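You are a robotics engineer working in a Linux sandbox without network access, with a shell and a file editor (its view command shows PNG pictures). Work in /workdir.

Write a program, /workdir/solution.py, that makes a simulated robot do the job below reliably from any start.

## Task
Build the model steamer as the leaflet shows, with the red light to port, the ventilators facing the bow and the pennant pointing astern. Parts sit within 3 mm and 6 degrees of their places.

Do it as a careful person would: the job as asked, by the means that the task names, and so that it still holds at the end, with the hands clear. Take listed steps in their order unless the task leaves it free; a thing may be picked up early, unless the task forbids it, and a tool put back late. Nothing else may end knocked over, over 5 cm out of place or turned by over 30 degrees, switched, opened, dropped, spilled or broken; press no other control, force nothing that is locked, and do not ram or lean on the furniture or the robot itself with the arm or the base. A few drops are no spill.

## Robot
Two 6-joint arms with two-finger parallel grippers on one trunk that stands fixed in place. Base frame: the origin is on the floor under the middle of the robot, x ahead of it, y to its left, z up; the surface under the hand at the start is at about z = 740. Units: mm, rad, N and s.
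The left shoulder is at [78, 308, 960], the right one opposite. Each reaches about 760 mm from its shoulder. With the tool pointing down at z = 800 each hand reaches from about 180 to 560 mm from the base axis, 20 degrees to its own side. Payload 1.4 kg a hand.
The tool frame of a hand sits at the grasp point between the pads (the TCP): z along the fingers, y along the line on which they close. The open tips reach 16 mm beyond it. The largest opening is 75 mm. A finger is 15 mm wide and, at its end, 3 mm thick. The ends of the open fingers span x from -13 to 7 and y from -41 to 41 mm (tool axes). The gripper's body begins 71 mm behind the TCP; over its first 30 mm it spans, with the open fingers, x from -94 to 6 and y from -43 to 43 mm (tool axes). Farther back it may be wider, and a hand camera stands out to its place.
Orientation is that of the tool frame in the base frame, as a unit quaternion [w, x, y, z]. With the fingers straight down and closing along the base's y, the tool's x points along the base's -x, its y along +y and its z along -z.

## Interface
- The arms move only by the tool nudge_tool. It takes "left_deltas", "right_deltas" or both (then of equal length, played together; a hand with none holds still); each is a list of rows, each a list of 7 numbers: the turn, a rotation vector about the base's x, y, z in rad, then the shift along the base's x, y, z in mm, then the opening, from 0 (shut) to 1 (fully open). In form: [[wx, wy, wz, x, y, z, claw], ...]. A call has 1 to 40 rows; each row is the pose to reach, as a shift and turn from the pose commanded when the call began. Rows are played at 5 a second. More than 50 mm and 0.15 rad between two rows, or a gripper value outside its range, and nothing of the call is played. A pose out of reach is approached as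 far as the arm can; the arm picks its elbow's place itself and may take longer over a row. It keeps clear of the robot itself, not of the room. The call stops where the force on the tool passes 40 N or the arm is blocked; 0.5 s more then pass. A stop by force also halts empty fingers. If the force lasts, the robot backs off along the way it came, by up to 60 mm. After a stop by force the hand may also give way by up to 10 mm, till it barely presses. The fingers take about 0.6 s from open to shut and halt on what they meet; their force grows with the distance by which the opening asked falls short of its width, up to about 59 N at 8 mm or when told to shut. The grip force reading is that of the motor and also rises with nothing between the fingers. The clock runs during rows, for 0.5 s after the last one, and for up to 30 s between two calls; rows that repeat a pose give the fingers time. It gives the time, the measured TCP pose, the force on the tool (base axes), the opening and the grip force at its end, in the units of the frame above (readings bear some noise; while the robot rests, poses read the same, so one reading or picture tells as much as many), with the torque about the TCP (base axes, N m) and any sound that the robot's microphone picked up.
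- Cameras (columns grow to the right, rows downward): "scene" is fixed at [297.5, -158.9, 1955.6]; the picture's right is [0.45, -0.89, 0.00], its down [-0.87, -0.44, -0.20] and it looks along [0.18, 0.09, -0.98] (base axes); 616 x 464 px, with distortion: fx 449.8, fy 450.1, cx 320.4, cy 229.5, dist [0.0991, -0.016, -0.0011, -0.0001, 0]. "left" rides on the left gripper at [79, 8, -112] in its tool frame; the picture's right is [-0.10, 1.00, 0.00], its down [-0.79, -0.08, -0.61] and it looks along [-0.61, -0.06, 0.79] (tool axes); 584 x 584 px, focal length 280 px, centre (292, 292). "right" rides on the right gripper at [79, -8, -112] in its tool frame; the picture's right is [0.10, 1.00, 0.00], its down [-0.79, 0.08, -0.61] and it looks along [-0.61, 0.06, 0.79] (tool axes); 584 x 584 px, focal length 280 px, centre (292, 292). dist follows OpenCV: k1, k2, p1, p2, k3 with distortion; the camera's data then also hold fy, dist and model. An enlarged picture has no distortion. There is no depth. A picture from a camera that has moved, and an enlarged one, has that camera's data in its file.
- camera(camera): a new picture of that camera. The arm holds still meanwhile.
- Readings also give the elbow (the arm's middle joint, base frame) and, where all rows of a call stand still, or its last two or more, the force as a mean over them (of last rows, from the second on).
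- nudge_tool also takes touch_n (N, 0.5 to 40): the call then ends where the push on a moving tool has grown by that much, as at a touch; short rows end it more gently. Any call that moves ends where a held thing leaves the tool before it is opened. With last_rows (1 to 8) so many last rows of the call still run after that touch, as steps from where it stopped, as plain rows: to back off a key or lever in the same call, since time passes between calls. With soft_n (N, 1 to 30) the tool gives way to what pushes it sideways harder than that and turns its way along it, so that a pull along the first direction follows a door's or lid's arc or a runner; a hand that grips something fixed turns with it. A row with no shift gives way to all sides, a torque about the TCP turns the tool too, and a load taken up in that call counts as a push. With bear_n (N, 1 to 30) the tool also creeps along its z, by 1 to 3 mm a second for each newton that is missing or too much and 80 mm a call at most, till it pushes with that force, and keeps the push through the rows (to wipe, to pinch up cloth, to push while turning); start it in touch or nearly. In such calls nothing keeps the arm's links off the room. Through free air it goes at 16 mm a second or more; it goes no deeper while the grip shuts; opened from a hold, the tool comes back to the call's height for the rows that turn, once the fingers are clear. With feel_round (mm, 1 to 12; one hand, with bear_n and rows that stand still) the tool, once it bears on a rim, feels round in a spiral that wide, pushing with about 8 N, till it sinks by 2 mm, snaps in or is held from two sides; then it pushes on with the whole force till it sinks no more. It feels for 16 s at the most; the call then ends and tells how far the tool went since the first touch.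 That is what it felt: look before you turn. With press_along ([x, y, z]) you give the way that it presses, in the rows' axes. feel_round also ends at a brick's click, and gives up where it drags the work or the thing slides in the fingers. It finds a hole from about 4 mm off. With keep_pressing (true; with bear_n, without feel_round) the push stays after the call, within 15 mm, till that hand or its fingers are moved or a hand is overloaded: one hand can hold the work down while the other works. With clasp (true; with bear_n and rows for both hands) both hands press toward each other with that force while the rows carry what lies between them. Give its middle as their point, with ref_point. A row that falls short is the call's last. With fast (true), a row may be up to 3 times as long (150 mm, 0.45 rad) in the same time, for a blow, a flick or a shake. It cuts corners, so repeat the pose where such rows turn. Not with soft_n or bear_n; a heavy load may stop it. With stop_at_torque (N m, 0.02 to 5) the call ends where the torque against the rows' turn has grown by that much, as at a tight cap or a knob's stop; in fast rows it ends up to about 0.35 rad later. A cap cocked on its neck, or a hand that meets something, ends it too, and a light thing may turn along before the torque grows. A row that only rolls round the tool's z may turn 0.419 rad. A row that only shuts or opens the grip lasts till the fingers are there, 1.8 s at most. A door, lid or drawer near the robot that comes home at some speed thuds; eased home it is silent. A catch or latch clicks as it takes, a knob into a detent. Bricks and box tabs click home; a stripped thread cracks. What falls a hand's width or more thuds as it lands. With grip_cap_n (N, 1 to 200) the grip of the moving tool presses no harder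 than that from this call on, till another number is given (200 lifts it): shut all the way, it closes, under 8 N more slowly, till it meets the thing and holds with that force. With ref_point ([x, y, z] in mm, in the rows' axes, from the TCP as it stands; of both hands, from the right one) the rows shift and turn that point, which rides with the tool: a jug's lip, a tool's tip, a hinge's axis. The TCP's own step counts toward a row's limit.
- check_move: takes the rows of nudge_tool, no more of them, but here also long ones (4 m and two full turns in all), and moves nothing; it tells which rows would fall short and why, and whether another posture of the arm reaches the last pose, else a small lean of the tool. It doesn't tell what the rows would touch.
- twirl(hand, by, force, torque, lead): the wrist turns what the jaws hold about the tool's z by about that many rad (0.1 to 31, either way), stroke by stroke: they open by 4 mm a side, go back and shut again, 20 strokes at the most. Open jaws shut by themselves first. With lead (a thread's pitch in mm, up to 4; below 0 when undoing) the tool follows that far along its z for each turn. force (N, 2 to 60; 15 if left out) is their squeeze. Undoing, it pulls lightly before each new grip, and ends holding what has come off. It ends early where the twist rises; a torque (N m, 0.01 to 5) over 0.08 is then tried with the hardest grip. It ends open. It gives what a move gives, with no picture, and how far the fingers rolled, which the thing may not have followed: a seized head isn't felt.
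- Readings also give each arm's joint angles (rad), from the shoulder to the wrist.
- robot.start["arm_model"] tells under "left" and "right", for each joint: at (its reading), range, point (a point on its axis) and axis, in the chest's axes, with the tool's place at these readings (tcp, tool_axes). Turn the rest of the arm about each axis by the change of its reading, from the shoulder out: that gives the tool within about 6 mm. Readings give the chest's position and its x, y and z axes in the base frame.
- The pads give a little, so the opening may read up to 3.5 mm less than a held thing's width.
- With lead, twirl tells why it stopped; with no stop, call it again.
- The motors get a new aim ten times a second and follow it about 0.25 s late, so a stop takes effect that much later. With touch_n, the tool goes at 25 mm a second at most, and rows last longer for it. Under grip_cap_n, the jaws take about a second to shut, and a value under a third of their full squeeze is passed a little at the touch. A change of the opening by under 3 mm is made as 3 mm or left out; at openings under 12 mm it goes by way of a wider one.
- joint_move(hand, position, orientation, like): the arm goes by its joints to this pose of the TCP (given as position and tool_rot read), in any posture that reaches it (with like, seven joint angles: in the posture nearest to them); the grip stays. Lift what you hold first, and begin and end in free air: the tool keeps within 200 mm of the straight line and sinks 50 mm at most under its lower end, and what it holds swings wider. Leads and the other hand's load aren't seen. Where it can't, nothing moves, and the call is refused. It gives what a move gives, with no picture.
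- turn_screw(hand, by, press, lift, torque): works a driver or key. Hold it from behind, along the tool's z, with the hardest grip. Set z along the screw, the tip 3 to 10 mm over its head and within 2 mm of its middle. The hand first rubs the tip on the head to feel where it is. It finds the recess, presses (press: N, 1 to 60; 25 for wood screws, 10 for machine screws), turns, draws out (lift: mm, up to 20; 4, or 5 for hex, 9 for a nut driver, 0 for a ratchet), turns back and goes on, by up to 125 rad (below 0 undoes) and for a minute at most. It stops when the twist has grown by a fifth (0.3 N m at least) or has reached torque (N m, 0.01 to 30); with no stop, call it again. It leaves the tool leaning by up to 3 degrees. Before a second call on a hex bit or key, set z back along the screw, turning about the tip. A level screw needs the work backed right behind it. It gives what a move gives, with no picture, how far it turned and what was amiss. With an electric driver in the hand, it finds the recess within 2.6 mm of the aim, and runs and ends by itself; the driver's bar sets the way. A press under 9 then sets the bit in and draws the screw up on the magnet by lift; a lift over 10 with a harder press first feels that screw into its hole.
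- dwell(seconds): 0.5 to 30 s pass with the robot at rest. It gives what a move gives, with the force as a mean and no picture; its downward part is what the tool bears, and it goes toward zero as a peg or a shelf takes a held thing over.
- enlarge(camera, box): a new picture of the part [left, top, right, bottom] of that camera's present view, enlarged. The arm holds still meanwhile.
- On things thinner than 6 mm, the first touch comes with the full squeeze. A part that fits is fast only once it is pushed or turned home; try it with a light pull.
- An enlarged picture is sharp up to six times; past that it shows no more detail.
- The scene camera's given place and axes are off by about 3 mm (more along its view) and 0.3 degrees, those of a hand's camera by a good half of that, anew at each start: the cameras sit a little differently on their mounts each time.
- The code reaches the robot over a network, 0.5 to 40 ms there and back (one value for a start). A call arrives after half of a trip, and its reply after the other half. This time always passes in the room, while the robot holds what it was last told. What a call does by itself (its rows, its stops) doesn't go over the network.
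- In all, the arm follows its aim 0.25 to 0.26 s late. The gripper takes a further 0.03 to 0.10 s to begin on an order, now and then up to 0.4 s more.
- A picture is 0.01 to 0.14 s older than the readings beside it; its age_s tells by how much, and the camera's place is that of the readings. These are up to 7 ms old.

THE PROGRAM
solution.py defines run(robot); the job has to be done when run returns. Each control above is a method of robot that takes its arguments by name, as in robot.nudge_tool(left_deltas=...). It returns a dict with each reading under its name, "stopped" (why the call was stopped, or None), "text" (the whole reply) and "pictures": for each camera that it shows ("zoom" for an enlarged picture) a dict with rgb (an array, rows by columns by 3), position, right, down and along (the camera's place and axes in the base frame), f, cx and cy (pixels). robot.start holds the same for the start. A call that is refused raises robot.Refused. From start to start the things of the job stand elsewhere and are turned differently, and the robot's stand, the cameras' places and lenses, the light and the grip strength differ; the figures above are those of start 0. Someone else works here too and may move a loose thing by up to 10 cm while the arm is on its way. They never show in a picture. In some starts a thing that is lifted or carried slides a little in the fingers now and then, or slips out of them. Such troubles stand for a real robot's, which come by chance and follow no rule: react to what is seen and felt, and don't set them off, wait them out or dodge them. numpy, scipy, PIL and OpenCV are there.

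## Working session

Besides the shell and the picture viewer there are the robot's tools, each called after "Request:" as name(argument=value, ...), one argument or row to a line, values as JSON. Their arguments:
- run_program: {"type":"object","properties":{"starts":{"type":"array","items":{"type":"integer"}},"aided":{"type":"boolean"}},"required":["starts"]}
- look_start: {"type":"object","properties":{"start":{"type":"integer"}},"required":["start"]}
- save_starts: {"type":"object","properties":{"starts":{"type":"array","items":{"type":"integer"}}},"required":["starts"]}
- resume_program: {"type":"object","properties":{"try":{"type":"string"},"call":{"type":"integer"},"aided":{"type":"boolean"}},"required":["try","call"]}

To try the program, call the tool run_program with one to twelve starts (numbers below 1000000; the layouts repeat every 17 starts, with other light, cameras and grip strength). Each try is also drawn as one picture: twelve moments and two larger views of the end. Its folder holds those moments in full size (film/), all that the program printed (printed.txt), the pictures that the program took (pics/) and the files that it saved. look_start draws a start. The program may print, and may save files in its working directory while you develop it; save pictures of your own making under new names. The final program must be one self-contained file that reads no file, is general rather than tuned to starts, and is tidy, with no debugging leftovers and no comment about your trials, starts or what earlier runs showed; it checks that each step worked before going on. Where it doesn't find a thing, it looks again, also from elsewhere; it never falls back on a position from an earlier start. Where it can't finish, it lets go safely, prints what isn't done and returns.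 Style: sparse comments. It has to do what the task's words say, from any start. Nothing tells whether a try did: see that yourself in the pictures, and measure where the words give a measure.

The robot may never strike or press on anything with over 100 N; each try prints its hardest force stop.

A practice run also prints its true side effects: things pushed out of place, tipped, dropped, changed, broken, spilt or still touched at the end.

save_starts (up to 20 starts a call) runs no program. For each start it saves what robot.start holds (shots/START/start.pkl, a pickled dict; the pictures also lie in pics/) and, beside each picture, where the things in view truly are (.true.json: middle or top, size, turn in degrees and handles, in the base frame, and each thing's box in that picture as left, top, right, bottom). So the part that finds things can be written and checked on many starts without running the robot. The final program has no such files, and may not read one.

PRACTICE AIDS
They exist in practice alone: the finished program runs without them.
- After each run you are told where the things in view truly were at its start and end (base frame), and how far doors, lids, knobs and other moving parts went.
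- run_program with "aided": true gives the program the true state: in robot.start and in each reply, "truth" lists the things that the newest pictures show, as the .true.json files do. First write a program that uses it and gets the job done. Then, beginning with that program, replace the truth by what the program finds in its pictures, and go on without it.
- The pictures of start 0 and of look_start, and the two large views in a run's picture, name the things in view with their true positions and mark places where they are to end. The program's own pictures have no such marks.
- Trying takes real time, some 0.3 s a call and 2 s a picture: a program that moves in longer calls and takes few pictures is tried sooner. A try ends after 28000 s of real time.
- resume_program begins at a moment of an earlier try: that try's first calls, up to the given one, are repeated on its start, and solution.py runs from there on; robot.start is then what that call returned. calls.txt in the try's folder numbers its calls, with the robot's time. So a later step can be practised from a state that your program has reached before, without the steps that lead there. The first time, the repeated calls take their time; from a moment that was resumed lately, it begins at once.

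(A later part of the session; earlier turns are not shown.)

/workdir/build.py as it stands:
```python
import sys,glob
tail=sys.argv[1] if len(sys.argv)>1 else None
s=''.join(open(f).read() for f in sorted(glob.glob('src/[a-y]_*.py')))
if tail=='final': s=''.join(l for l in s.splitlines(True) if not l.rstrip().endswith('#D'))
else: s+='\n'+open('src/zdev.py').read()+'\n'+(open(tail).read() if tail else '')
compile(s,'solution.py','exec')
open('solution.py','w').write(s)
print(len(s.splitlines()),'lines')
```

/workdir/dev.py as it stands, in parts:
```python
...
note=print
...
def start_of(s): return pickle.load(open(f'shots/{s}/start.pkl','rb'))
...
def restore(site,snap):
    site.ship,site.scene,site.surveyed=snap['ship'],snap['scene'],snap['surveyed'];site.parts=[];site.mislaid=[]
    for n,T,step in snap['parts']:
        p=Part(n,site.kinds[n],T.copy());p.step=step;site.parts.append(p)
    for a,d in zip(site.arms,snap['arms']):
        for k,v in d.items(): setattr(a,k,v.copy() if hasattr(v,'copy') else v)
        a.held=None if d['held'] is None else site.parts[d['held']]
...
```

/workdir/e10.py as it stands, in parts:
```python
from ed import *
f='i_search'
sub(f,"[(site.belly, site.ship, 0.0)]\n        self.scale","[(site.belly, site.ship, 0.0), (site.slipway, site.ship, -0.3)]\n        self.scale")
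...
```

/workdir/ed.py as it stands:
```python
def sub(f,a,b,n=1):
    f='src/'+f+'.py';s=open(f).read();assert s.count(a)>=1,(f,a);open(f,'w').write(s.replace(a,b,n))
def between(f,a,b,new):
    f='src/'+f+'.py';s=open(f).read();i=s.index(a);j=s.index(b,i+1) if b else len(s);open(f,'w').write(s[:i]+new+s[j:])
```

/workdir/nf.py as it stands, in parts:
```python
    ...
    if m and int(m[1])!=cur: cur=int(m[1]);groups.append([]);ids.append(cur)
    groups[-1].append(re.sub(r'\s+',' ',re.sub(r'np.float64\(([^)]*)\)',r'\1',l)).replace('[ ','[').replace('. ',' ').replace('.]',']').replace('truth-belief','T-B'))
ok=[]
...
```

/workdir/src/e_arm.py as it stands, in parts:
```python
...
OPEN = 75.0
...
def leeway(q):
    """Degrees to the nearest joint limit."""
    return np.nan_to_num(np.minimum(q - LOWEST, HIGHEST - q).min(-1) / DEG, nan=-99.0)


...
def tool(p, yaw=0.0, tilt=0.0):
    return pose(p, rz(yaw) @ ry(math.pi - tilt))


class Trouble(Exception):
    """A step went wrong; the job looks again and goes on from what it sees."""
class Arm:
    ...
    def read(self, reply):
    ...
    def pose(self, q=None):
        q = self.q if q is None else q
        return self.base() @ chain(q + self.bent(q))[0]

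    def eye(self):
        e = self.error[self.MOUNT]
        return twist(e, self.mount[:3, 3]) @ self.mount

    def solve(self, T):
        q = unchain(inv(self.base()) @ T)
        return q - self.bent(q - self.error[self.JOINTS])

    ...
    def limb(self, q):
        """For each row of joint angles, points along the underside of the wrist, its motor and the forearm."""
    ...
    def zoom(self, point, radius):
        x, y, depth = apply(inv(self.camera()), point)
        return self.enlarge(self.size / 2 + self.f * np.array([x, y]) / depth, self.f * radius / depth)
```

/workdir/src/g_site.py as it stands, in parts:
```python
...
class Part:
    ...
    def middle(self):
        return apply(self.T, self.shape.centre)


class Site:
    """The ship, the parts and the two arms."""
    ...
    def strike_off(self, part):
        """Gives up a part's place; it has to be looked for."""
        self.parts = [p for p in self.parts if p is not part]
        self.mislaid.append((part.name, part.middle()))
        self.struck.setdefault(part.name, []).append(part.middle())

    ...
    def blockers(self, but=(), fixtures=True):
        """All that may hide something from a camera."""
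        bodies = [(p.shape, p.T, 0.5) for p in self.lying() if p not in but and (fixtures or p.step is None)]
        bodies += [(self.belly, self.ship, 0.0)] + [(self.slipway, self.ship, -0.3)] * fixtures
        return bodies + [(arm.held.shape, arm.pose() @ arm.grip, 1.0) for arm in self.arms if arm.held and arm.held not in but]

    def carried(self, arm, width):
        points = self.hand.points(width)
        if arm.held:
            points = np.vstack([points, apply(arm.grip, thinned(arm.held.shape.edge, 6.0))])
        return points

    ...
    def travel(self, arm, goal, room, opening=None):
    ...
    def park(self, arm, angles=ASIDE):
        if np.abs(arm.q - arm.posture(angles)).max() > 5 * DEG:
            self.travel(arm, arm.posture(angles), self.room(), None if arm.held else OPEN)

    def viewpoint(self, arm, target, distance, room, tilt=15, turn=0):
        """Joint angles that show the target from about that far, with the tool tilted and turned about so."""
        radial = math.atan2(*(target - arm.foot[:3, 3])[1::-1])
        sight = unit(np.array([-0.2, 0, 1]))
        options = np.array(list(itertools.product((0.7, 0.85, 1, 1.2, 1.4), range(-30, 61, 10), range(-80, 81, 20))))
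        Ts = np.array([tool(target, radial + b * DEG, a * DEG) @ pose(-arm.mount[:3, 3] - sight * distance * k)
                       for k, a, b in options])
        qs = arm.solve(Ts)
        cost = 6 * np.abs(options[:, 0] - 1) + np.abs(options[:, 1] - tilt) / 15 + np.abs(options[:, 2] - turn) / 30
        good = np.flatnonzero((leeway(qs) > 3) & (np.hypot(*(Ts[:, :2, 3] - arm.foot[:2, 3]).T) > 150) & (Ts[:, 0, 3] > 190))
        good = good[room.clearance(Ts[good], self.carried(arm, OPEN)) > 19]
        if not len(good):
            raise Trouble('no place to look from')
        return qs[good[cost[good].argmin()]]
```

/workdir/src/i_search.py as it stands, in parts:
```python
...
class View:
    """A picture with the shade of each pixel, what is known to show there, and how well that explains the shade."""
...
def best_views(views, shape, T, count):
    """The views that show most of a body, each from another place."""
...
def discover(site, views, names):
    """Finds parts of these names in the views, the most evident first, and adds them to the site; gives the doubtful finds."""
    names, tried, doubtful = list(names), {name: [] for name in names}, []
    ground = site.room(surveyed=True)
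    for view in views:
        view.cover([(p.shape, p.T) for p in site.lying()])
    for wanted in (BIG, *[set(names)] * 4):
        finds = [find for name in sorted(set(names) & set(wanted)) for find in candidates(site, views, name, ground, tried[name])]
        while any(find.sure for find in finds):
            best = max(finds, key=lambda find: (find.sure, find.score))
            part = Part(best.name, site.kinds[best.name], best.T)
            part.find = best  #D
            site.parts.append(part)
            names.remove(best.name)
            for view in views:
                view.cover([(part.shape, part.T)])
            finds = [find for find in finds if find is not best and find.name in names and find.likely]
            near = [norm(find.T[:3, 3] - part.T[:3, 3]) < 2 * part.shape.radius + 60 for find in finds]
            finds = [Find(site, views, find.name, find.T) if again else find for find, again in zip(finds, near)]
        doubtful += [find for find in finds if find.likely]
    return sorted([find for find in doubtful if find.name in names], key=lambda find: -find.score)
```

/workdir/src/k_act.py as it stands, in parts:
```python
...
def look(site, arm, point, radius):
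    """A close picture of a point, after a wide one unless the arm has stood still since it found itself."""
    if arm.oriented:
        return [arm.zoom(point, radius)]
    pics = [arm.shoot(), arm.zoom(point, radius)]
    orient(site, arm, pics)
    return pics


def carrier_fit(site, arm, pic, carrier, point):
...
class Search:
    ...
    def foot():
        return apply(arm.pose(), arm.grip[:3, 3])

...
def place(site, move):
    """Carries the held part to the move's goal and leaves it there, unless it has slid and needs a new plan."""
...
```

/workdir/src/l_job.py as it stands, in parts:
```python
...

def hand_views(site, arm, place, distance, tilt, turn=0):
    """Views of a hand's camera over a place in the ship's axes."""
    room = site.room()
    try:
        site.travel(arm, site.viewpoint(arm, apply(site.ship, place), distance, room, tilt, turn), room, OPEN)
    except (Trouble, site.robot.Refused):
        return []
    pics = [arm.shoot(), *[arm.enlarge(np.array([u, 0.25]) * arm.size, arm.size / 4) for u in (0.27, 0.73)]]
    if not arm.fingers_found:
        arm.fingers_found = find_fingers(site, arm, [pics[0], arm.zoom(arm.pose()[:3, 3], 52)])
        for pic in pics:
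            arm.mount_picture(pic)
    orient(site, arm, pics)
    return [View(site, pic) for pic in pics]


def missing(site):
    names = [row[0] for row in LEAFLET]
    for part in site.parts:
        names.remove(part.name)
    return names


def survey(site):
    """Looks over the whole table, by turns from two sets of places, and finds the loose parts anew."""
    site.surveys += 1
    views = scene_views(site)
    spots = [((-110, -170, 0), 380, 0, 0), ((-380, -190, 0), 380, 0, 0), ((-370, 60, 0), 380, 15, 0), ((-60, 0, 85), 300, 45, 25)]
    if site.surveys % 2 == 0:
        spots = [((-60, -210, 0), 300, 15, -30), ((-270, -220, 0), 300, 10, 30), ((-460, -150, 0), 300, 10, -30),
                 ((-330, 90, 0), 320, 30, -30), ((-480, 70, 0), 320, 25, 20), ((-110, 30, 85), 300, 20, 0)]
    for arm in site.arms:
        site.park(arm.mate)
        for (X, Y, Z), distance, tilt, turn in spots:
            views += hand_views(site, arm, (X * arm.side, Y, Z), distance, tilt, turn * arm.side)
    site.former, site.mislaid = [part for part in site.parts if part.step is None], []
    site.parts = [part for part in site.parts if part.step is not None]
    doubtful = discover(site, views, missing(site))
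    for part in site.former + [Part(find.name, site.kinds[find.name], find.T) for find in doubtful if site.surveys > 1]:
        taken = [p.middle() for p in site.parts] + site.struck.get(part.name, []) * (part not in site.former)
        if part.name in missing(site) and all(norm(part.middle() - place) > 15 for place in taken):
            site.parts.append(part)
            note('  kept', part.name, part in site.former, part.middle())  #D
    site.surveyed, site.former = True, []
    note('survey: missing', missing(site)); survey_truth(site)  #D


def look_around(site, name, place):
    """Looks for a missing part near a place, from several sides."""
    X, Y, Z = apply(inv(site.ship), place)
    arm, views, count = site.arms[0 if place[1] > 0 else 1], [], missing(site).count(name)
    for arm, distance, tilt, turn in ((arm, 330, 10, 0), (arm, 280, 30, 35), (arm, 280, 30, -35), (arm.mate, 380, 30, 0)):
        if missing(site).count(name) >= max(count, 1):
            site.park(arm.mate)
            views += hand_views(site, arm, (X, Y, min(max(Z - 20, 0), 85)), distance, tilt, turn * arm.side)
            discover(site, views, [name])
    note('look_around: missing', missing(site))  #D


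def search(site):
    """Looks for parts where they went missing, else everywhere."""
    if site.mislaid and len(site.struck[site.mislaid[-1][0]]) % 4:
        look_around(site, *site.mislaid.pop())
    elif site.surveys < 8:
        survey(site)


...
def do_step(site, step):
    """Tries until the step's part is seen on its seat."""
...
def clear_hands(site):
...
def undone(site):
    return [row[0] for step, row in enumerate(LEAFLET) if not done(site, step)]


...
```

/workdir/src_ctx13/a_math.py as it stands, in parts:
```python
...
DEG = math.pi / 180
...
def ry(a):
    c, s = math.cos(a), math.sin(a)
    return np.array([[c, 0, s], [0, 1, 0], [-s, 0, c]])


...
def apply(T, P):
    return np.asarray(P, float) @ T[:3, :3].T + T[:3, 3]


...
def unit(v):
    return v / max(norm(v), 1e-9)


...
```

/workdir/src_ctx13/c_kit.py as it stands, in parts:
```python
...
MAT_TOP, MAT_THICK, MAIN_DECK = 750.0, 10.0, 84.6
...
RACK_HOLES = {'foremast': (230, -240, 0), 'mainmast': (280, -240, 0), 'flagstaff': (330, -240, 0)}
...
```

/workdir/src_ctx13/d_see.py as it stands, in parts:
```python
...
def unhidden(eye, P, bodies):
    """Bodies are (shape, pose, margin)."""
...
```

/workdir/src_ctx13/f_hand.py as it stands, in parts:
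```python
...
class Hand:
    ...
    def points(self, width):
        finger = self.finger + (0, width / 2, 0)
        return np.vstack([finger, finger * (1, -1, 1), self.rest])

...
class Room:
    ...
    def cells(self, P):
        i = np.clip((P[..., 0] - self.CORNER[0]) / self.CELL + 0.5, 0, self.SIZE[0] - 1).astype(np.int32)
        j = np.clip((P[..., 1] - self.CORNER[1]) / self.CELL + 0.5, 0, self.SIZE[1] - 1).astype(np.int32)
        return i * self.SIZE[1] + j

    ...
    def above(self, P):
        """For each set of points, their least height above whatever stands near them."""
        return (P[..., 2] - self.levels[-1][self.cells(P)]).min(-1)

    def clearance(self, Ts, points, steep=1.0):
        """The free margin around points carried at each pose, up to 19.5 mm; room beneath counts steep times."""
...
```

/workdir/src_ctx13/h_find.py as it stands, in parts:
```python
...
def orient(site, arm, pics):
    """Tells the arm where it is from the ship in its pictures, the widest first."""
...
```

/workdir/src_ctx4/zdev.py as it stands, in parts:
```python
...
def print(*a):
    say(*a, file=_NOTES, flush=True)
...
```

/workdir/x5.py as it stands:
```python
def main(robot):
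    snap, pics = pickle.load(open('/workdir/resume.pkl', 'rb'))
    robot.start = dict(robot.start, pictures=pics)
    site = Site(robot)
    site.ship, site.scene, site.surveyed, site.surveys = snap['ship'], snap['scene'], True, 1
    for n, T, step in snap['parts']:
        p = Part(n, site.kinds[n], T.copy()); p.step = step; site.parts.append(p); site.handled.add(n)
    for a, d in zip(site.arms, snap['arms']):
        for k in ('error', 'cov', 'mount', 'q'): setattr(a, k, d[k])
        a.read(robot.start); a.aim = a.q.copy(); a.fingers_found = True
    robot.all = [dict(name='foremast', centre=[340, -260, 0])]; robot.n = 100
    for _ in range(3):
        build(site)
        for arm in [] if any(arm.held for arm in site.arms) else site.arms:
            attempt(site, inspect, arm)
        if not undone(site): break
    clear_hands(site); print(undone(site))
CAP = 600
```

View /workdir/v/m.png

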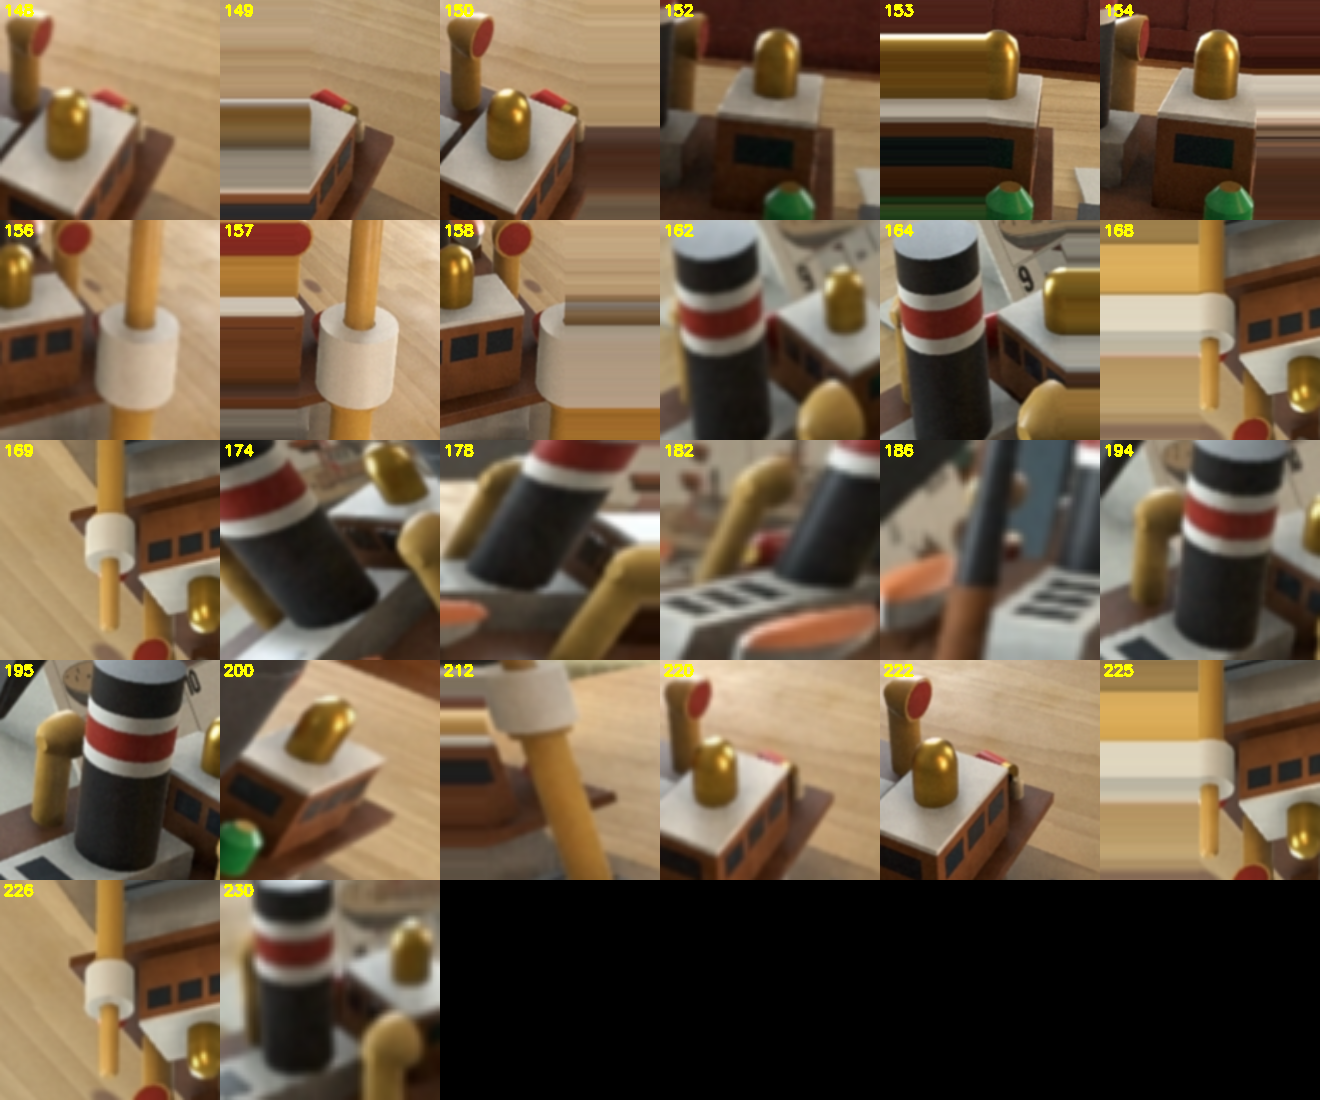

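```bash
cd /workdir; export OMP_NUM_THREADS=1 OPENBLAS_NUM_THREADS=1; python3 - <<'E'
from ed import *
between('g_site',"    def viewpoint(self",None,'''    def viewpoint(self, arm, target, distance, room, tilt=15, turn=0, wanted=()):
        """Joint angles that show the target from about that far, with the tool about so tilted and turned; wanted points are in sight."""
        radial = math.atan2(*(target - arm.foot[:3, 3])[1::-1])
        sight = unit(np.array([-0.2, 0, 1]))
        options = np.array(list(itertools.product((0.55, 0.7, 0.85, 1, 1.2, 1.4), range(-30, 61, 10), range(-100, 101, 20))))
        Ts = np.array([tool(target, radial + b * DEG, a * DEG) @ pose(-arm.mount[:3, 3] - sight * distance * k)
                       for k, a, b in options])
        qs = arm.solve(Ts)
        cost = 6 * np.abs(options[:, 0] - 1) + np.abs(options[:, 1] - tilt) / 15 + np.abs(options[:, 2] - turn) / 30
        good = np.flatnonzero((leeway(qs) > 3) & (np.hypot(*(Ts[:, :2, 3] - arm.foot[:2, 3]).T) > 150) & (Ts[:, 0, 3] > 190))
        good = good[(room.clearance(Ts[good], self.carried(arm, OPEN)) > 19) & (room.above(arm.limb(qs[good])) > 10)] if len(good) else good
        if not len(good):
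            raise Trouble('no place to look from')
        for i in good if len(wanted) else ():
            cost[i] -= 16 * unhidden((Ts[i] @ arm.mount)[:3, 3], wanted, self.blockers()).mean()
        return qs[good[cost[good].argmin()]]
''')
sub('l_job','''def hand_views(site, arm, place, distance, tilt, turn=0):
    """Views of a hand's camera over a place in the ship's axes."""
    room = site.room()
    try:
        site.travel(arm, site.viewpoint(arm, apply(site.ship, place), distance, room, tilt, turn), room, OPEN)
''','''def hand_views(site, arm, place, distance, tilt, turn, wanted=()):
    """Views of a hand's camera over a place, and a close one of the wanted points."""
    room = site.room()
    try:
        site.travel(arm, site.viewpoint(arm, place, distance, room, tilt, turn * arm.side, wanted), room, OPEN)
''')
sub('l_job','''    orient(site, arm, pics)
    return [View(site, pic) for pic in pics]
''','''    orient(site, arm, pics)
    pics += [arm.zoom(wanted.mean(0), 70)] if len(wanted) else []
    return [View(site, pic) for pic in pics]
''')
sub('l_job',"views += hand_views(site, arm, (X * arm.side, Y, Z), distance, tilt, turn * arm.side)","views += hand_views(site, arm, apply(site.ship, (X * arm.side, Y, Z)), distance, tilt, turn)")
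between('l_job',"def look_around(","def search(",'''def look_around(site, name, place):
    """Looks for a missing part near a place, from several sides; most of all where the view has been blocked so far."""
    ground, views, count = site.room(), [], missing(site).count(name)
    arm, target = site.arms[0 if place[1] > 0 else 1], np.r_[place[:2], np.clip(place[2] - 20, MAT_TOP, MAT_TOP + 120)]
    spots = place + np.random.default_rng(0).normal(0, 14, (80, 3))
    spots[:, 2] = ground.heights.ravel()[ground.cells(spots)] + 6
    spots = spots[np.argsort(np.abs(spots[:, 2] - place[2]))[:40]]
    for arm, distance, tilt, turn in ((arm, 330, 10, 0), (arm, 280, 30, 35), (arm, 280, 30, -35), (arm.mate, 380, 30, 0)):
        if missing(site).count(name) >= max(count, 1):
            seen = sum(unhidden(view.pic.T[:3, 3], spots, site.blockers()) for view in views) + np.zeros(len(spots))
            site.park(arm.mate)
            views += hand_views(site, arm, target, distance, tilt, turn, spots[seen <= np.median(seen)])
            discover(site, views, [name])
    note('look_around: missing', missing(site))  #D


''')
sub('i_search',"""            part.find = best  #D
""","""            part.find = best  #D
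            if part.middle()[2] > MAT_TOP + MAIN_DECK and part.name not in RACK_HOLES:
                part.witness = [view.pic for view in best_views([view for view in views if view.scale > 1.2], part.shape, part.T, 2)]
""")
E
grep -n "def above" -A10 src/f_hand.py; sed -n '/^class Room/,/^class Hand/p' src/f_hand.py | head -80; cat > t102.py <<'E'
"viewpoints for a search on the finished ship"
from dev import *
snap,pics=pickle.load(open('resume.pkl','rb'));site=Site(NS(start=start_of(0)));restore(site,snap)
for name,k in (('red light',8),('ventilator',6),('lifeboat',4),('binnacle',10)):
    restore(site,snap);part=next(p for p in site.parts if p.step==k);site.parts.remove(part);print(name)
    lying=pose((627.7,-78,874),ry(math.pi/2))@pose(-part.shape.centre)
    def hand_views(site,arm,place,distance,tilt,turn,wanted=()):
        t=time.time();q=site.viewpoint(arm,place,distance,site.room(),tilt,turn*arm.side,wanted);C=arm.pose(q)@arm.eye()
        print('  ',arm.hand,(C[:3,3]-place).round(),(q/DEG).round(),'wanted',len(wanted),round(unhidden(C[:3,3],wanted,site.blockers()).mean(),2),'light',round(unhidden(C[:3,3],apply(lying,part.shape.skin[:200]),site.blockers()).mean(),2),f'{time.time()-t:.1f}s')
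        return [NS(pic=NS(T=C))]
    discover=lambda *a:0;site.park=lambda *a:0
    look_around(site,name,part.middle())
E
python3 t102.py
```

```text
97:    def above(self, P):
98-        """For each set of points, their least height above whatever stands near them."""
99-        return (P[..., 2] - self.levels[-1][self.cells(P)]).min(-1)
100-
101-    def clearance(self, Ts, points, steep=1.0):
102-        """The free margin around points carried at each pose, up to 19.5 mm; room beneath counts steep times."""
103-        out = np.empty(len(Ts))
104-        points = points.astype(np.float32)
105-        for first in range(0, len(Ts), 200):
106-            T = Ts[first:first + 200].astype(np.float32)
107-            P = points @ T[:, :3, :3].transpose(0, 2, 1) + T[:, None, :3, 3]
class Room:
    """The heights of all that stands on the table, also swollen by several margins."""

    CELL, CORNER, SIZE = 1.5, np.array([60.0, -800.0]), (720, 1066)
    SWELL = (0, 1, 2, 3, 5, 8, 13)

    def __init__(self, bodies, seated=None):
        """Whatever a seated (shape, pose) slides over is left out."""
        heights = np.full(self.SIZE, MAT_TOP - MAT_THICK, np.float32)
        for shape, T in bodies:
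            for points, planes in zip(shape.solids, shape.planes):
                self.add(heights, apply(T, points), planes @ inv(T))
        if seated:
            shape, T = seated
            covered = np.zeros(self.SIZE, np.float32)
            self.add(covered, apply(T, shape.solids[0]), shape.planes[0] @ inv(T))
            heights[covered > 0] = np.minimum(heights[covered > 0], T[2, 3])
        self.heights, self.levels = heights, []
        for more in np.diff((0, *self.SWELL)):
            y, x = np.mgrid[-more:more + 1, -more:more + 1]
            heights = cv2.dilate(heights, (np.hypot(x, y) < more + 0.5).astype(np.uint8))
            self.levels.append(heights.ravel())

    def add(self, heights, points, planes):
        low = np.clip((points[:, :2].min(0) - self.CORNER) / self.CELL - 1, 0, self.SIZE).astype(int)
        high = np.clip((points[:, :2].max(0) - self.CORNER) / self.CELL + 2, 0, self.SIZE).astype(int)
        x, y = (self.CORNER[k] + self.CELL * np.arange(low[k], high[k]) for k in (0, 1))
        top, bottom = np.full((len(x), len(y)), points[:, 2].max()), -np.inf
        for a, b, c, d in planes:
            z = (0.4 * math.hypot(a, b) - d - a * x[:, None] - b * y) / (c if abs(c) > 1e-4 else 1e-4)
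            top, bottom = (np.minimum(top, z), bottom) if c > -1e-4 else (top, np.maximum(bottom, z))
        patch = heights[low[0]:high[0], low[1]:high[1]]
        patch[:] = np.maximum(patch, np.where(top >= bottom, top, 0))

    def cells(self, P):
        i = np.clip((P[..., 0] - self.CORNER[0]) / self.CELL + 0.5, 0, self.SIZE[0] - 1).astype(np.int32)
        j = np.clip((P[..., 1] - self.CORNER[1]) / self.CELL + 0.5, 0, self.SIZE[1] - 1).astype(np.int32)
        return i * self.SIZE[1] + j

    def hit(self, eye, ray, above):
        """Where a ray first comes within a height of what stands below it."""
        P = eye + np.outer(np.arange(40, 1500, 1.5), unit(ray))
        below = P[:, 2] < self.heights.ravel()[self.cells(P)] + above
        return P[below.argmax() if below.any() else -1]

    def above(self, P):
        """For each set of points, their least height above whatever stands near them."""
        return (P[..., 2] - self.levels[-1][self.cells(P)]).min(-1)

    def clearance(self, Ts, points, steep=1.0):
        """The free margin around points carried at each pose, up to 19.5 mm; room beneath counts steep times."""
        out = np.empty(len(Ts))
        points = points.astype(np.float32)
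        for first in range(0, len(Ts), 200):
            T = Ts[first:first + 200].astype(np.float32)
            P = points @ T[:, :3, :3].transpose(0, 2, 1) + T[:, None, :3, 3]
            cells = self.cells(P)
            out[first:first + 200] = np.max([np.minimum(max(n * self.CELL, 0.5), steep * (P[..., 2] - level[cells]).min(1))
                                             for n, level in zip(self.SWELL, self.levels)], 0)
        return out


class Grasps:
    """Ways to pinch a part: the tool's poses in the part's axes, the widths, and a cost for flimsiness."""

    def __init__(self, found):
        self.T, self.width, self.cost = (np.array(column) for column in zip(*found))

    def only(self, chosen):
        return Grasps(zip(self.T[chosen], self.width[chosen], self.cost[chosen]))

    def snagging(self, hand, shape, drop):
        """For each grasp, whether the part meets the opened fingers as it drops."""
        P = (thinned(shape.edge, 3.0) - UP * drop - self.T[:, None, :3, 3]) @ self.T[:, :3, :3]
        outside = np.abs(P[..., 1]) - self.width[:, None] / 2
        return ((outside > 3) & (outside < 14) & (hand.pad_depth(P[..., 0], P[..., 2]) > -1)).any(1)


def judge_pinch(P, mass_centre, hand, most_skew):
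    """The middle, the width and the cost of pinching points P, given in tool axes; None if that is unsound."""
red lightTraceback (most recent call last):
  File "src/l_job.py", line 38, in hand_views
    site.travel(arm, site.viewpoint(arm, place, distance, room, tilt, turn * arm.side, wanted), room, OPEN)
    ~~~~~~~~~~~^^^^^^^^^^^^^^^^^^^^^^^^^^^^^^^^^^^^^^^^^^^^^^^^^^^^^^^^^^^^^^^^^^^^^^^^^^^^^^^^^^^^^^^^^^^^
  File "src/g_site.py", line 134, in travel
    arm.jump(np.clip(arm.q, LOWEST, HIGHEST))
    ~~~~~~~~^^^^^^^^^^^^^^^^^^^^^^^^^^^^^^^^^
  File "src/e_arm.py", line 223, in jump
    with contextlib.suppress(self.robot.Refused):
                             ^^^^^^^^^^^^^^^^^^
AttributeError: 'types.SimpleNamespace' object has no attribute 'Refused'

During handling of the above exception, another exception occurred:

Traceback (most recent call last):
  File "/workdir/t102.py", line 12, in <module>
    look_around(site,name,part.middle())
    ~~~~~~~~~~~^^^^^^^^^^^^^^^^^^^^^^^^^
  File "src/l_job.py", line 93, in look_around
    views += hand_views(site, arm, target, distance, tilt, turn, spots[seen <= np.median(seen)])
             ~~~~~~~~~~^^^^^^^^^^^^^^^^^^^^^^^^^^^^^^^^^^^^^^^^^^^^^^^^^^^^^^^^^^^^^^^^^^^^^^^^^
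  File "src/l_job.py", line 39, in hand_views
    except (Trouble, site.robot.Refused):
                     ^^^^^^^^^^^^^^^^^^
AttributeError: 'types.SimpleNamespace' object has no attribute 'Refused'
```

```bash
cd /workdir; export OMP_NUM_THREADS=1 OPENBLAS_NUM_THREADS=1; sed -i 's/    discover=lambda \*a:0;site.park=lambda \*a:0/    import dev;dev.discover=lambda *a:0;dev.hand_views=hand_views;site.park=lambda *a:0/' t102.py; python3 t102.py
```

```text
red light
   right [-205.  -77.  250.] [22. 42. 32. 74.  2. -2.] wanted 40 0.48 light 0.42 0.2s
   right [-131. -233.   91.] [ -0.  25.  93.  20. -47. -45.] wanted 21 0.52 light 0.5 0.1s
   right [-200. -172.  212.] [ 12.  20.  74.  47. -16. -25.] wanted 32 0.44 light 0.48 0.1s
   left [-95. 347. 122.] [-8. 35. 69. 41. 52. 51.] wanted 33 0.55 light 0.53 0.1s
look_around: missing ['red light']
ventilator
   right [-235. -109.  208.] [27. 21. 71. 46.  3. -1.] wanted 40 0.57 light 0.18 0.1s
   right [-200.  -93.  177.] [27. 30. 65. 42.  3. -2.] wanted 40 0.57 light 0.16 0.1s
   right [-200.  -93.  177.] [27. 30. 65. 42.  3. -2.] wanted 40 0.57 light 0.16 0.1s
   left [-107.  315.  183.] [-9. 40. 44. 67. 43. 53.] wanted 40 0.82 light 0.76 0.1s
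look_around: missing ['ventilator']
lifeboat
   left [-231.  112.  207.] [-28.  25.  69.  45.  -1.   0.] wanted 40 0.75 light 0.0 0.1s
   left [-217.   22.  175.] [-34.  41.  50.  52. -18. -21.] wanted 40 0.72 light 0.26 0.1s
   left [-152.  157.  175.] [-21.  38.  56.  49.  16.  21.] wanted 40 0.78 light 0.1 0.1s
   right [-257. -151.  239.] [32. 21. 67. 50.  3. -1.] wanted 40 0.78 light 0.24 0.1s
look_around: missing ['lifeboat']
binnacle
   right [-202.  -85.  250.] [24. 30. 49. 69.  2. -1.] wanted 40 1.0 light 0.23 0.2s
   right [-186.   -9.  212.] [29. 42. 37. 71. 14. 20.] wanted 40 1.0 light 0.22 0.2s
   right [-137. -127.  212.] [ 20.  39.  43.  68. -10. -23.] wanted 40 1.0 light 0.24 0.2s
   left [-239.  175.  238.] [-38.  24.  60.  55.  -1.   0.] wanted 40 0.98 light 0.3 0.1s
look_around: missing ['binnacle']
```

```bash
cd /workdir; export OMP_NUM_THREADS=1 OPENBLAS_NUM_THREADS=1; python3 - <<'E'
s=open('x5.py').read()
s=s[:s.index("    for _ in range(3):")]+'''    site.strike_off(next(p for p in site.parts if p.step == 8))
    do_step(site, 8)
    clear_hands(site); print(undone(site))
CAP = 225
'''
open('x5.py','w').write(s)
E
python3 build.py x5.py; python3 lint.py
```

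```text
2700 lines
```

Request:
resume_program(
  try="024_start82",
  call=1003,
  aided=true,
)

```text
start 82: the program ran to its end; ended at 1903 s after 96 calls; force stops 0; side effects: none; picture: runs/026_start82/film.png
truly, at the start (base frame, mm): long saloon middle [390.0, 260.0, 764.0], turned 13.0 degrees; boat deck middle [440.0, -310.0, 768.0], turned -90.0 degrees; wheelhouse middle [403.0, 397.0, 759.0], turned 15.0 degrees; stern cabin middle [495.0, 160.0, 761.0], turned -22.0 degrees; funnel middle [630.0, 308.0, 784.0], turned 132.0 degrees; brass binnacle middle [545.0, 231.0, 760.0], turned -141.0 degrees; capstan middle [433.0, 182.0, 759.0], turned -151.0 degrees; red side light middle [460.0, -197.0, 759.0], turned -130.0 degrees; cowl ventilator middle [537.0, -305.0, 772.0], turned 180.0 degrees; lifeboat middle [378.0, 98.0, 761.0], turned 107.0 degrees; hatch cover middle [329.0, -83.0, 758.0], turned 92.0 degrees; green side light middle [617.0, -403.0, 759.0], turned -19.0 degrees; cowl ventilator middle [514.0, -360.0, 772.0], turned -70.0 degrees; lifeboat middle [453.0, -99.0, 761.0], turned 163.0 degrees; hatch cover middle [343.0, -207.0, 758.0], turned 48.0 degrees; foremast middle [340.0, -260.0, 826.0], turned -90.0 degrees
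truly, at the end (base frame, mm): long saloon middle [580.0, -25.0, 849.0], turned 90.0 degrees; boat deck middle [580.0, -25.0, 881.0], turned -91.0 degrees; wheelhouse middle [579.0, -88.0, 887.0], turned -90.0 degrees; stern cabin middle [580.0, 148.0, 846.0], turned -91.0 degrees; funnel middle [580.0, -39.0, 917.0], turned 166.0 degrees; brass binnacle middle [579.0, -88.0, 908.0], turned 100.0 degrees; capstan middle [580.0, -208.0, 844.0], turned 119.0 degrees; red side light middle [621.0, -97.0, 877.0], turned 55.0 degrees; cowl ventilator middle [618.0, -48.0, 890.0], turned -92.0 degrees; lifeboat middle [543.0, 23.0, 879.0], turned 89.0 degrees; hatch cover middle [580.0, -138.0, 843.0], turned -90.0 degrees; green side light middle [539.0, -96.0, 877.0], turned -51.0 degrees; cowl ventilator middle [542.0, -47.0, 890.0], turned -88.0 degrees; lifeboat middle [618.0, 22.0, 879.0], turned 89.0 degrees; hatch cover middle [580.0, 88.0, 843.0], turned 90.0 degrees; foremast middle [580.0, -175.0, 889.0], turned 89.0 degrees
[]
calls 196 pics 47 t 1903.1 cpu 56 MB 285
```

```bash
cd /workdir; export OMP_NUM_THREADS=1 OPENBLAS_NUM_THREADS=1; sed 's/np.float64//g' runs/026_start82/notes.txt | cut -c1-150; python3 build.py; python3 lint.py
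```

```text
look_around: missing []
STEP 8 n 119 pick red light r w21 t35>49 ln-0 e46/129 fr0/7 c81 ->[ 153. -234.    6.]t90
STEP 8 n 130 hold red light r w21 t43>43 ln3 e132/132 fr10/10 c1 ->[ 153. -234.    6.]t90
STEP 8 n 137 pick red light r w14 t12>57 ln9 e95/91 fr2/4 c47 ->[ -15. -180.    2.]t21
STEP 8 n 147 hold red light r w13 t58>58 ln1 e85/85 fr10/10 c3 ->[ -15. -180.    2.]t21
STEP 8 n 155 pick red light r w14 t37>37 ln8 e100/56 fr17/3 c15
STEP 8 n 164 hold red light r w13 t36>36 ln7 e53/53 fr3/3 c11
STEP 8 n 174 hold red light r w13 t36>36 ln-1 e50/50 fr2/2 c15
  peck 0 n2 lead 8 land [0.8 0.2] rot [ 0.8 -0.1 -0.8] h 17 -> [ 1.4  0.3 -0.1]
  in drop 3 h -0.1 seen [ 0.1  1.1 -1.5  1.1 -0.8 -0.1]
  seated red light sup 0.85 n 122 v2 [-0.1  0.3 -0.3  0.6 -0.8  0. ]
2685 lines
```

Request:
run_program(
  starts=[100,102,103,105,106,110],
  aided=true,
)

```text
start 100: the program ran to its end; ended at 1759 s after 1012 calls; force stops 0; side effects: none; picture: runs/027_start100/film.png
truly, at the start (base frame, mm): long saloon middle [360.0, 305.0, 764.0], turned -90.0 degrees; boat deck middle [440.0, -260.0, 768.0], turned -90.0 degrees; wheelhouse middle [481.0, 397.0, 769.0], turned 179.0 degrees; stern cabin middle [466.0, 222.0, 761.0], turned -97.0 degrees; funnel middle [729.0, 374.0, 774.0], turned 18.0 degrees; brass binnacle middle [639.0, 315.0, 760.0], turned -132.0 degrees; capstan middle [409.0, 206.0, 759.0], turned -173.0 degrees; red side light middle [525.0, -223.0, 759.0], turned 103.0 degrees; cowl ventilator middle [548.0, -279.0, 772.0], turned -127.0 degrees; lifeboat middle [399.0, -40.0, 761.0], turned 142.0 degrees; hatch cover middle [481.0, -62.0, 758.0], turned -13.0 degrees; green side light middle [357.0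, -427.0, 749.0], turned 144.0 degrees; cowl ventilator middle [544.0, -346.0, 772.0], turned 138.0 degrees; lifeboat middle [341.0, 30.0, 761.0], turned 142.0 degrees; hatch cover middle [400.0, -116.0, 758.0], turned -10.0 degrees; foremast middle [340.0, -210.0, 826.0], turned -90.0 degrees
truly, at the end (base frame, mm): long saloon middle [581.0, 25.0, 849.0], turned -90.0 degrees; boat deck middle [582.0, 25.0, 881.0], turned -90.0 degrees; wheelhouse middle [582.0, -38.0, 887.0], turned -90.0 degrees; stern cabin middle [581.0, 197.0, 846.0], turned -89.0 degrees; funnel middle [582.0, 11.0, 917.0], turned -50.0 degrees; brass binnacle middle [582.0, -38.0, 908.0], turned -113.0 degrees; capstan middle [582.0, -158.0, 844.0], turned 114.0 degrees; red side light middle [623.0, -47.0, 877.0], turned 24.0 degrees; cowl ventilator middle [544.0, 2.0, 890.0], turned -89.0 degrees; lifeboat middle [619.0, 72.0, 879.0], turned 90.0 degrees; hatch cover middle [582.0, -88.0, 843.0], turned 90.0 degrees; green side light middle [541.0, -47.0, 877.0], turned 80.0 degrees; cowl ventilator middle [620.0, 2.0, 890.0], turned -91.0 degrees; lifeboat middle [544.0, 72.0, 879.0], turned 90.0 degrees; hatch cover middle [581.0, 138.0, 843.0], turned 90.0 degrees; foremast middle [581.0, -125.0, 889.0], turned -68.0 degrees
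The steamer is built.
calls 1012 pics 524 t 1758.6 cpu 436 MB 360

start 102: the program ran to its end; ended at 1819 s after 1102 calls; force stops 0; side effects: none; picture: runs/027_start102/film.png
truly, at the start (base frame, mm): long saloon middle [384.0, 247.0, 764.0], turned 47.0 degrees; boat deck middle [440.0, -360.0, 768.0], turned -90.0 degrees; wheelhouse middle [539.0, 388.0, 759.0], turned 3.0 degrees; stern cabin middle [466.0, 117.0, 761.0], turned 74.0 degrees; funnel middle [626.0, 358.0, 774.0], turned -105.0 degrees; brass binnacle middle [561.0, 220.0, 760.0], turned 176.0 degrees; capstan middle [641.0, 214.0, 759.0], turned 83.0 degrees; red side light middle [640.0, -380.0, 759.0], turned -72.0 degrees; cowl ventilator middle [534.0, -374.0, 772.0], turned -53.0 degrees; lifeboat middle [396.0, 19.0, 761.0], turned -101.0 degrees; hatch cover middle [353.0, 111.0, 758.0], turned 10.0 degrees; green side light middle [545.0, -484.0, 749.0], turned 107.0 degrees; cowl ventilator middle [531.0, -442.0, 772.0], turned 147.0 degrees; lifeboat middle [408.0, -158.0, 761.0], turned -180.0 degrees; hatch cover middle [368.0, -57.0, 758.0], turned -83.0 degrees; foremast middle [340.0, -310.0, 826.0], turned -90.0 degrees
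truly, at the end (base frame, mm): long saloon middle [580.0, -75.0, 849.0], turned 90.0 degrees; boat deck middle [580.0, -75.0, 881.0], turned -90.0 degrees; wheelhouse middle [580.0, -137.0, 887.0], turned -90.0 degrees; stern cabin middle [581.0, 98.0, 846.0], turned 90.0 degrees; funnel middle [580.0, -89.0, 917.0], turned -117.0 degrees; brass binnacle middle [580.0, -137.0, 908.0], turned 59.0 degrees; capstan middle [580.0, -258.0, 844.0], turned 18.0 degrees; red side light middle [621.0, -147.0, 877.0], turned -51.0 degrees; cowl ventilator middle [542.0, -97.0, 890.0], turned -92.0 degrees; lifeboat middle [618.0, -28.0, 879.0], turned -90.0 degrees; hatch cover middle [580.0, -188.0, 843.0], turned -90.0 degrees; green side light middle [539.0, -146.0, 877.0], turned 177.0 degrees; cowl ventilator middle [618.0, -97.0, 890.0], turned -93.0 degrees; lifeboat middle [542.0, -28.0, 879.0], turned 90.0 degrees; hatch cover middle [580.0, 38.0, 843.0], turned -90.0 degrees; foremast middle [580.0, -225.0, 889.0], turned 67.0 degrees
The steamer is built.
calls 1102 pics 566 t 1819.2 cpu 450 MB 360

start 103: the program ran to its end; ended at 1450 s after 832 calls; force stops 0; side effects: none; picture: runs/027_start103/film.png
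truly, at the start (base frame, mm): long saloon middle [360.0, 255.0, 764.0], turned -90.0 degrees; boat deck middle [440.0, -310.0, 768.0], turned -90.0 degrees; wheelhouse middle [400.0, 397.0, 759.0], turned -159.0 degrees; stern cabin middle [445.0, 235.0, 761.0], turned -90.0 degrees; funnel middle [633.0, 397.0, 774.0], turned -130.0 degrees; brass binnacle middle [319.0, 86.0, 760.0], turned 112.0 degrees; capstan middle [466.0, 167.0, 759.0], turned -66.0 degrees; red side light middle [446.0, -136.0, 759.0], turned 146.0 degrees; cowl ventilator middle [587.0, -303.0, 772.0], turned 96.0 degrees; lifeboat middle [380.0, 133.0, 761.0], turned -52.0 degrees; hatch cover middle [468.0, -82.0, 758.0], turned -69.0 degrees; green side light middle [565.0, -456.0, 749.0], turned 94.0 degrees; cowl ventilator middle [597.0, -373.0, 772.0], turned 1.0 degrees; lifeboat middle [380.0, 40.0, 761.0], turned 102.0 degrees; hatch cover middle [324.0, -94.0, 758.0], turned -39.0 degrees; foremast middle [340.0, -260.0, 826.0], turned -90.0 degrees
truly, at the end (base frame, mm): long saloon middle [580.0, -25.0, 849.0], turned -90.0 degrees; boat deck middle [580.0, -25.0, 881.0], turned -91.0 degrees; wheelhouse middle [579.0, -88.0, 887.0], turned 90.0 degrees; stern cabin middle [580.0, 148.0, 846.0], turned -90.0 degrees; funnel middle [580.0, -39.0, 917.0], turned -143.0 degrees; brass binnacle middle [579.0, -88.0, 908.0], turned 12.0 degrees; capstan middle [580.0, -208.0, 844.0], turned -153.0 degrees; red side light middle [620.0, -98.0, 877.0], turned 31.0 degrees; cowl ventilator middle [618.0, -48.0, 890.0], turned -92.0 degrees; lifeboat middle [543.0, 22.0, 879.0], turned -91.0 degrees; hatch cover middle [580.0, -138.0, 843.0], turned 90.0 degrees; green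 side light middle [538.0, -97.0, 877.0], turned 45.0 degrees; cowl ventilator middle [542.0, -47.0, 890.0], turned -92.0 degrees; lifeboat middle [618.0, 21.0, 879.0], turned 90.0 degrees; hatch cover middle [580.0, 88.0, 843.0], turned 90.0 degrees; foremast middle [580.0, -175.0, 889.0], turned 97.0 degrees
The steamer is built.
calls 832 pics 451 t 1450.2 cpu 453 MB 357

start 105: the program ran to its end; ended at 1498 s after 924 calls; force stops 0; side effects: none; picture: runs/027_start105/film.png
truly, at the start (base frame, mm): long saloon middle [380.0, 228.0, 764.0], turned -139.0 degrees; boat deck middle [440.0, -360.0, 768.0], turned -90.0 degrees; wheelhouse middle [442.0, 353.0, 759.0], turned -57.0 degrees; stern cabin middle [489.0, 112.0, 761.0], turned -95.0 degrees; funnel middle [679.0, 335.0, 774.0], turned 44.0 degrees; brass binnacle middle [559.0, 191.0, 760.0], turned 164.0 degrees; red side light middle [431.0, -225.0, 759.0], turned 151.0 degrees; cowl ventilator middle [564.0, -414.0, 772.0], turned 40.0 degrees; lifeboat middle [321.0, -164.0, 761.0], turned -34.0 degrees; hatch cover middle [480.0, -176.0, 758.0], turned -145.0 degrees; green side light middle [591.0, -448.0, 759.0], turned -92.0 degrees; cowl ventilator middle [521.0, -433.0, 772.0], turned -164.0 degrees; lifeboat middle [378.0, -36.0, 761.0], turned 160.0 degrees; hatch cover middle [397.0, -162.0, 758.0], turned -71.0 degrees; foremast middle [340.0, -310.0, 826.0], turned -90.0 degrees; mainmast middle [340.0, -360.0, 822.0], turned -90.0 degrees
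truly, at the end (base frame, mm): long saloon middle [580.0, -75.0, 849.0], turned -90.0 degrees; boat deck middle [580.0, -75.0, 881.0], turned -91.0 degrees; wheelhouse middle [579.0, -138.0, 887.0], turned 89.0 degrees; stern cabin middle [580.0, 98.0, 846.0], turned -90.0 degrees; funnel middle [580.0, -89.0, 917.0], turned 46.0 degrees; brass binnacle middle [579.0, -138.0, 908.0], turned 54.0 degrees; capstan middle [580.0, -258.0, 844.0], turned 26.0 degrees; red side light middle [620.0, -148.0, 877.0], turned 53.0 degrees; cowl ventilator middle [542.0, -98.0, 890.0], turned -90.0 degrees; lifeboat middle [542.0, -28.0, 879.0], turned 90.0 degrees; hatch cover middle [580.0, -188.0, 843.0], turned 90.0 degrees; green side light middle [538.0, -147.0, 877.0], turned -133.0 degrees; cowl ventilator middle [618.0, -98.0, 890.0], turned -91.0 degrees; lifeboat middle [618.0, -29.0, 879.0], turned 89.0 degrees; hatch cover middle [580.0, 38.0, 843.0], turned -90.0 degrees; foremast middle [580.0, -225.0, 889.0], turned 104.0 degrees
The steamer is built.
calls 924 pics 486 t 1497.6 cpu 365 MB 361

start 106: the program ran to its end; ended at 1959 s after 1069 calls; force stops 0; side effects: none; picture: runs/027_start106/film.png
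truly, at the start (base frame, mm): long saloon middle [360.0, 305.0, 764.0], turned -90.0 degrees; boat deck middle [450.0, -322.0, 768.0], turned 91.0 degrees; wheelhouse middle [504.0, 503.0, 759.0], turned -85.0 degrees; stern cabin middle [440.0, 261.0, 761.0], turned -88.0 degrees; funnel middle [747.0, 427.0, 774.0], turned -156.0 degrees; brass binnacle middle [429.0, 301.0, 760.0], turned 106.0 degrees; capstan middle [560.0, 300.0, 759.0], turned 39.0 degrees; red side light middle [402.0, -150.0, 759.0], turned 20.0 degrees; cowl ventilator middle [562.0, -233.0, 772.0], turned -170.0 degrees; lifeboat middle [336.0, 158.0, 761.0], turned -102.0 degrees; hatch cover middle [459.0, -59.0, 758.0], turned -71.0 degrees; green side light middle [549.0, -431.0, 749.0], turned -3.0 degrees; cowl ventilator middle [556.0, -338.0, 772.0], turned -31.0 degrees; lifeboat middle [391.0, 153.0, 761.0], turned 81.0 degrees; hatch cover middle [361.0, 20.0, 758.0], turned 128.0 degrees; foremast middle [340.0, -210.0, 826.0], turned -90.0 degrees
truly, at the end (base frame, mm): long saloon middle [580.0, 26.0, 849.0], turned -90.0 degrees; boat deck middle [580.0, 25.0, 881.0], turned -91.0 degrees; wheelhouse middle [579.0, -38.0, 887.0], turned -90.0 degrees; stern cabin middle [580.0, 199.0, 846.0], turned -90.0 degrees; funnel middle [579.0, 11.0, 917.0], turned 152.0 degrees; brass binnacle middle [578.0, -38.0, 908.0], turned 167.0 degrees; capstan middle [579.0, -158.0, 844.0], turned -79.0 degrees; red side light middle [620.0, -47.0, 877.0], turned -90.0 degrees; cowl ventilator middle [617.0, 2.0, 890.0], turned -91.0 degrees; lifeboat middle [542.0, 72.0, 879.0], turned -90.0 degrees; hatch cover middle [579.0, -88.0, 843.0], turned -90.0 degrees; green side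 light middle [538.0, -46.0, 877.0], turned 10.0 degrees; cowl ventilator middle [541.0, 3.0, 890.0], turned -90.0 degrees; lifeboat middle [618.0, 71.0, 879.0], turned 90.0 degrees; hatch cover middle [580.0, 139.0, 843.0], turned 90.0 degrees; foremast middle [580.0, -125.0, 889.0], turned 78.0 degrees
The steamer is built.
calls 1069 pics 508 t 1959.2 cpu 446 MB 360

start 110: the program ran to its end; ended at 3732 s after 1501 calls; force stops 0; side effects: st binnacle is still touched; picture: runs/027_start110/film.png
truly, at the start (base frame, mm): long saloon middle [410.0, 305.0, 764.0], turned -90.0 degrees; boat deck middle [490.0, -260.0, 768.0], turned -90.0 degrees; wheelhouse middle [480.0, 398.0, 769.0], turned -167.0 degrees; stern cabin middle [495.0, 285.0, 761.0], turned -90.0 degrees; funnel middle [596.0, 463.0, 774.0], turned 28.0 degrees; brass binnacle middle [727.0, 329.0, 747.0], turned 164.0 degrees; capstan middle [541.0, 206.0, 759.0], turned 54.0 degrees; red side light middle [350.0, -185.0, 746.0], turned 91.0 degrees; cowl ventilator middle [618.0, -233.0, 772.0], turned -25.0 degrees; lifeboat middle [366.0, -49.0, 761.0], turned -26.0 degrees; hatch cover middle [393.0, -142.0, 758.0], turned 105.0 degrees; green side light middle [588.0, -443.0, 749.0], turned 101.0 degrees; cowl ventilator middle [581.0, -341.0, 772.0], turned 118.0 degrees; lifeboat middle [489.0, -120.0, 761.0], turned -114.0 degrees; hatch cover middle [401.0, 25.0, 758.0], turned -132.0 degrees; foremast middle [390.0, -210.0, 826.0], turned -90.0 degrees
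truly, at the end (base frame, mm): long saloon middle [630.0, 25.0, 849.0], turned 90.0 degrees; boat deck middle [757.0, 23.0, 785.0], turned -93.0 degrees; wheelhouse middle [799.0, -26.0, 758.0], turned -122.0 degrees; stern cabin middle [495.0, 285.0, 761.0], turned -90.0 degrees; funnel middle [805.0, 14.0, 752.0], turned 81.0 degrees; brass binnacle middle [627.0, -35.0, 938.0], turned -127.0 degrees; capstan middle [541.0, 206.0, 759.0], turned 53.0 degrees; cowl ventilator middle [924.0, 14.0, 747.0], turned 78.0 degrees; lifeboat middle [897.0, -1.0, 749.0], turned 149.0 degrees; hatch cover middle [393.0, -142.0, 758.0], turned 105.0 degrees; green side light middle [431.0, -294.0, 759.0], turned 68.0 degrees; hatch cover middle [401.0, 25.0, 758.0], turned -132.0 degrees; mainmast middle [390.0, -260.0, 822.0], turned -90.0 degrees; lookout barrel middle [510.0, -83.0, 758.0], turned 158.0 degrees; flagstaff middle [390.0, -328.0, 789.0], turned 90.0 degrees; steamer hull middle [630.0, 20.0, 812.0], turned -90.0 degrees
+ 10)))
    ~~~~~~~~~^^^^^^^^^^^^^^^^^^^^^^^^^^^^^^^^^^^^^^^^^^^^^^^^^^^^^^
  File "solution.py", line 892, in glide
    self.follow(via, step)
    ~~~~~~~~~~~^^^^^^^^^^^
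  File "solution.py", line 880, in follow
    self.play([*ahead, ahead[-1], via[-1]] - self.bias, opening)
    ~~~~~~~~~^^^^^^^^^^^^^^^^^^^^^^^^^^^^^^^^^^^^^^^^^^^^^^^^^^^
  File "solution.py", line 841, in play
    reply = self.robot.nudge_tool(**{self.hand + '_deltas': [[*row.tolist(), self.claw] for row in rows[1:]]}, **options)
  File "solution.py", line 2651, in call
    if s.n > CAP: raise KeyboardInterrupt('too many calls')
                  ^^^^^^^^^^^^^^^^^^^^^^^^^^^^^^^^^^^^^^^^^
KeyboardInterrupt: too many calls

calls 1501 pics 611 t 3732.0 cpu 1707 MB 358
```

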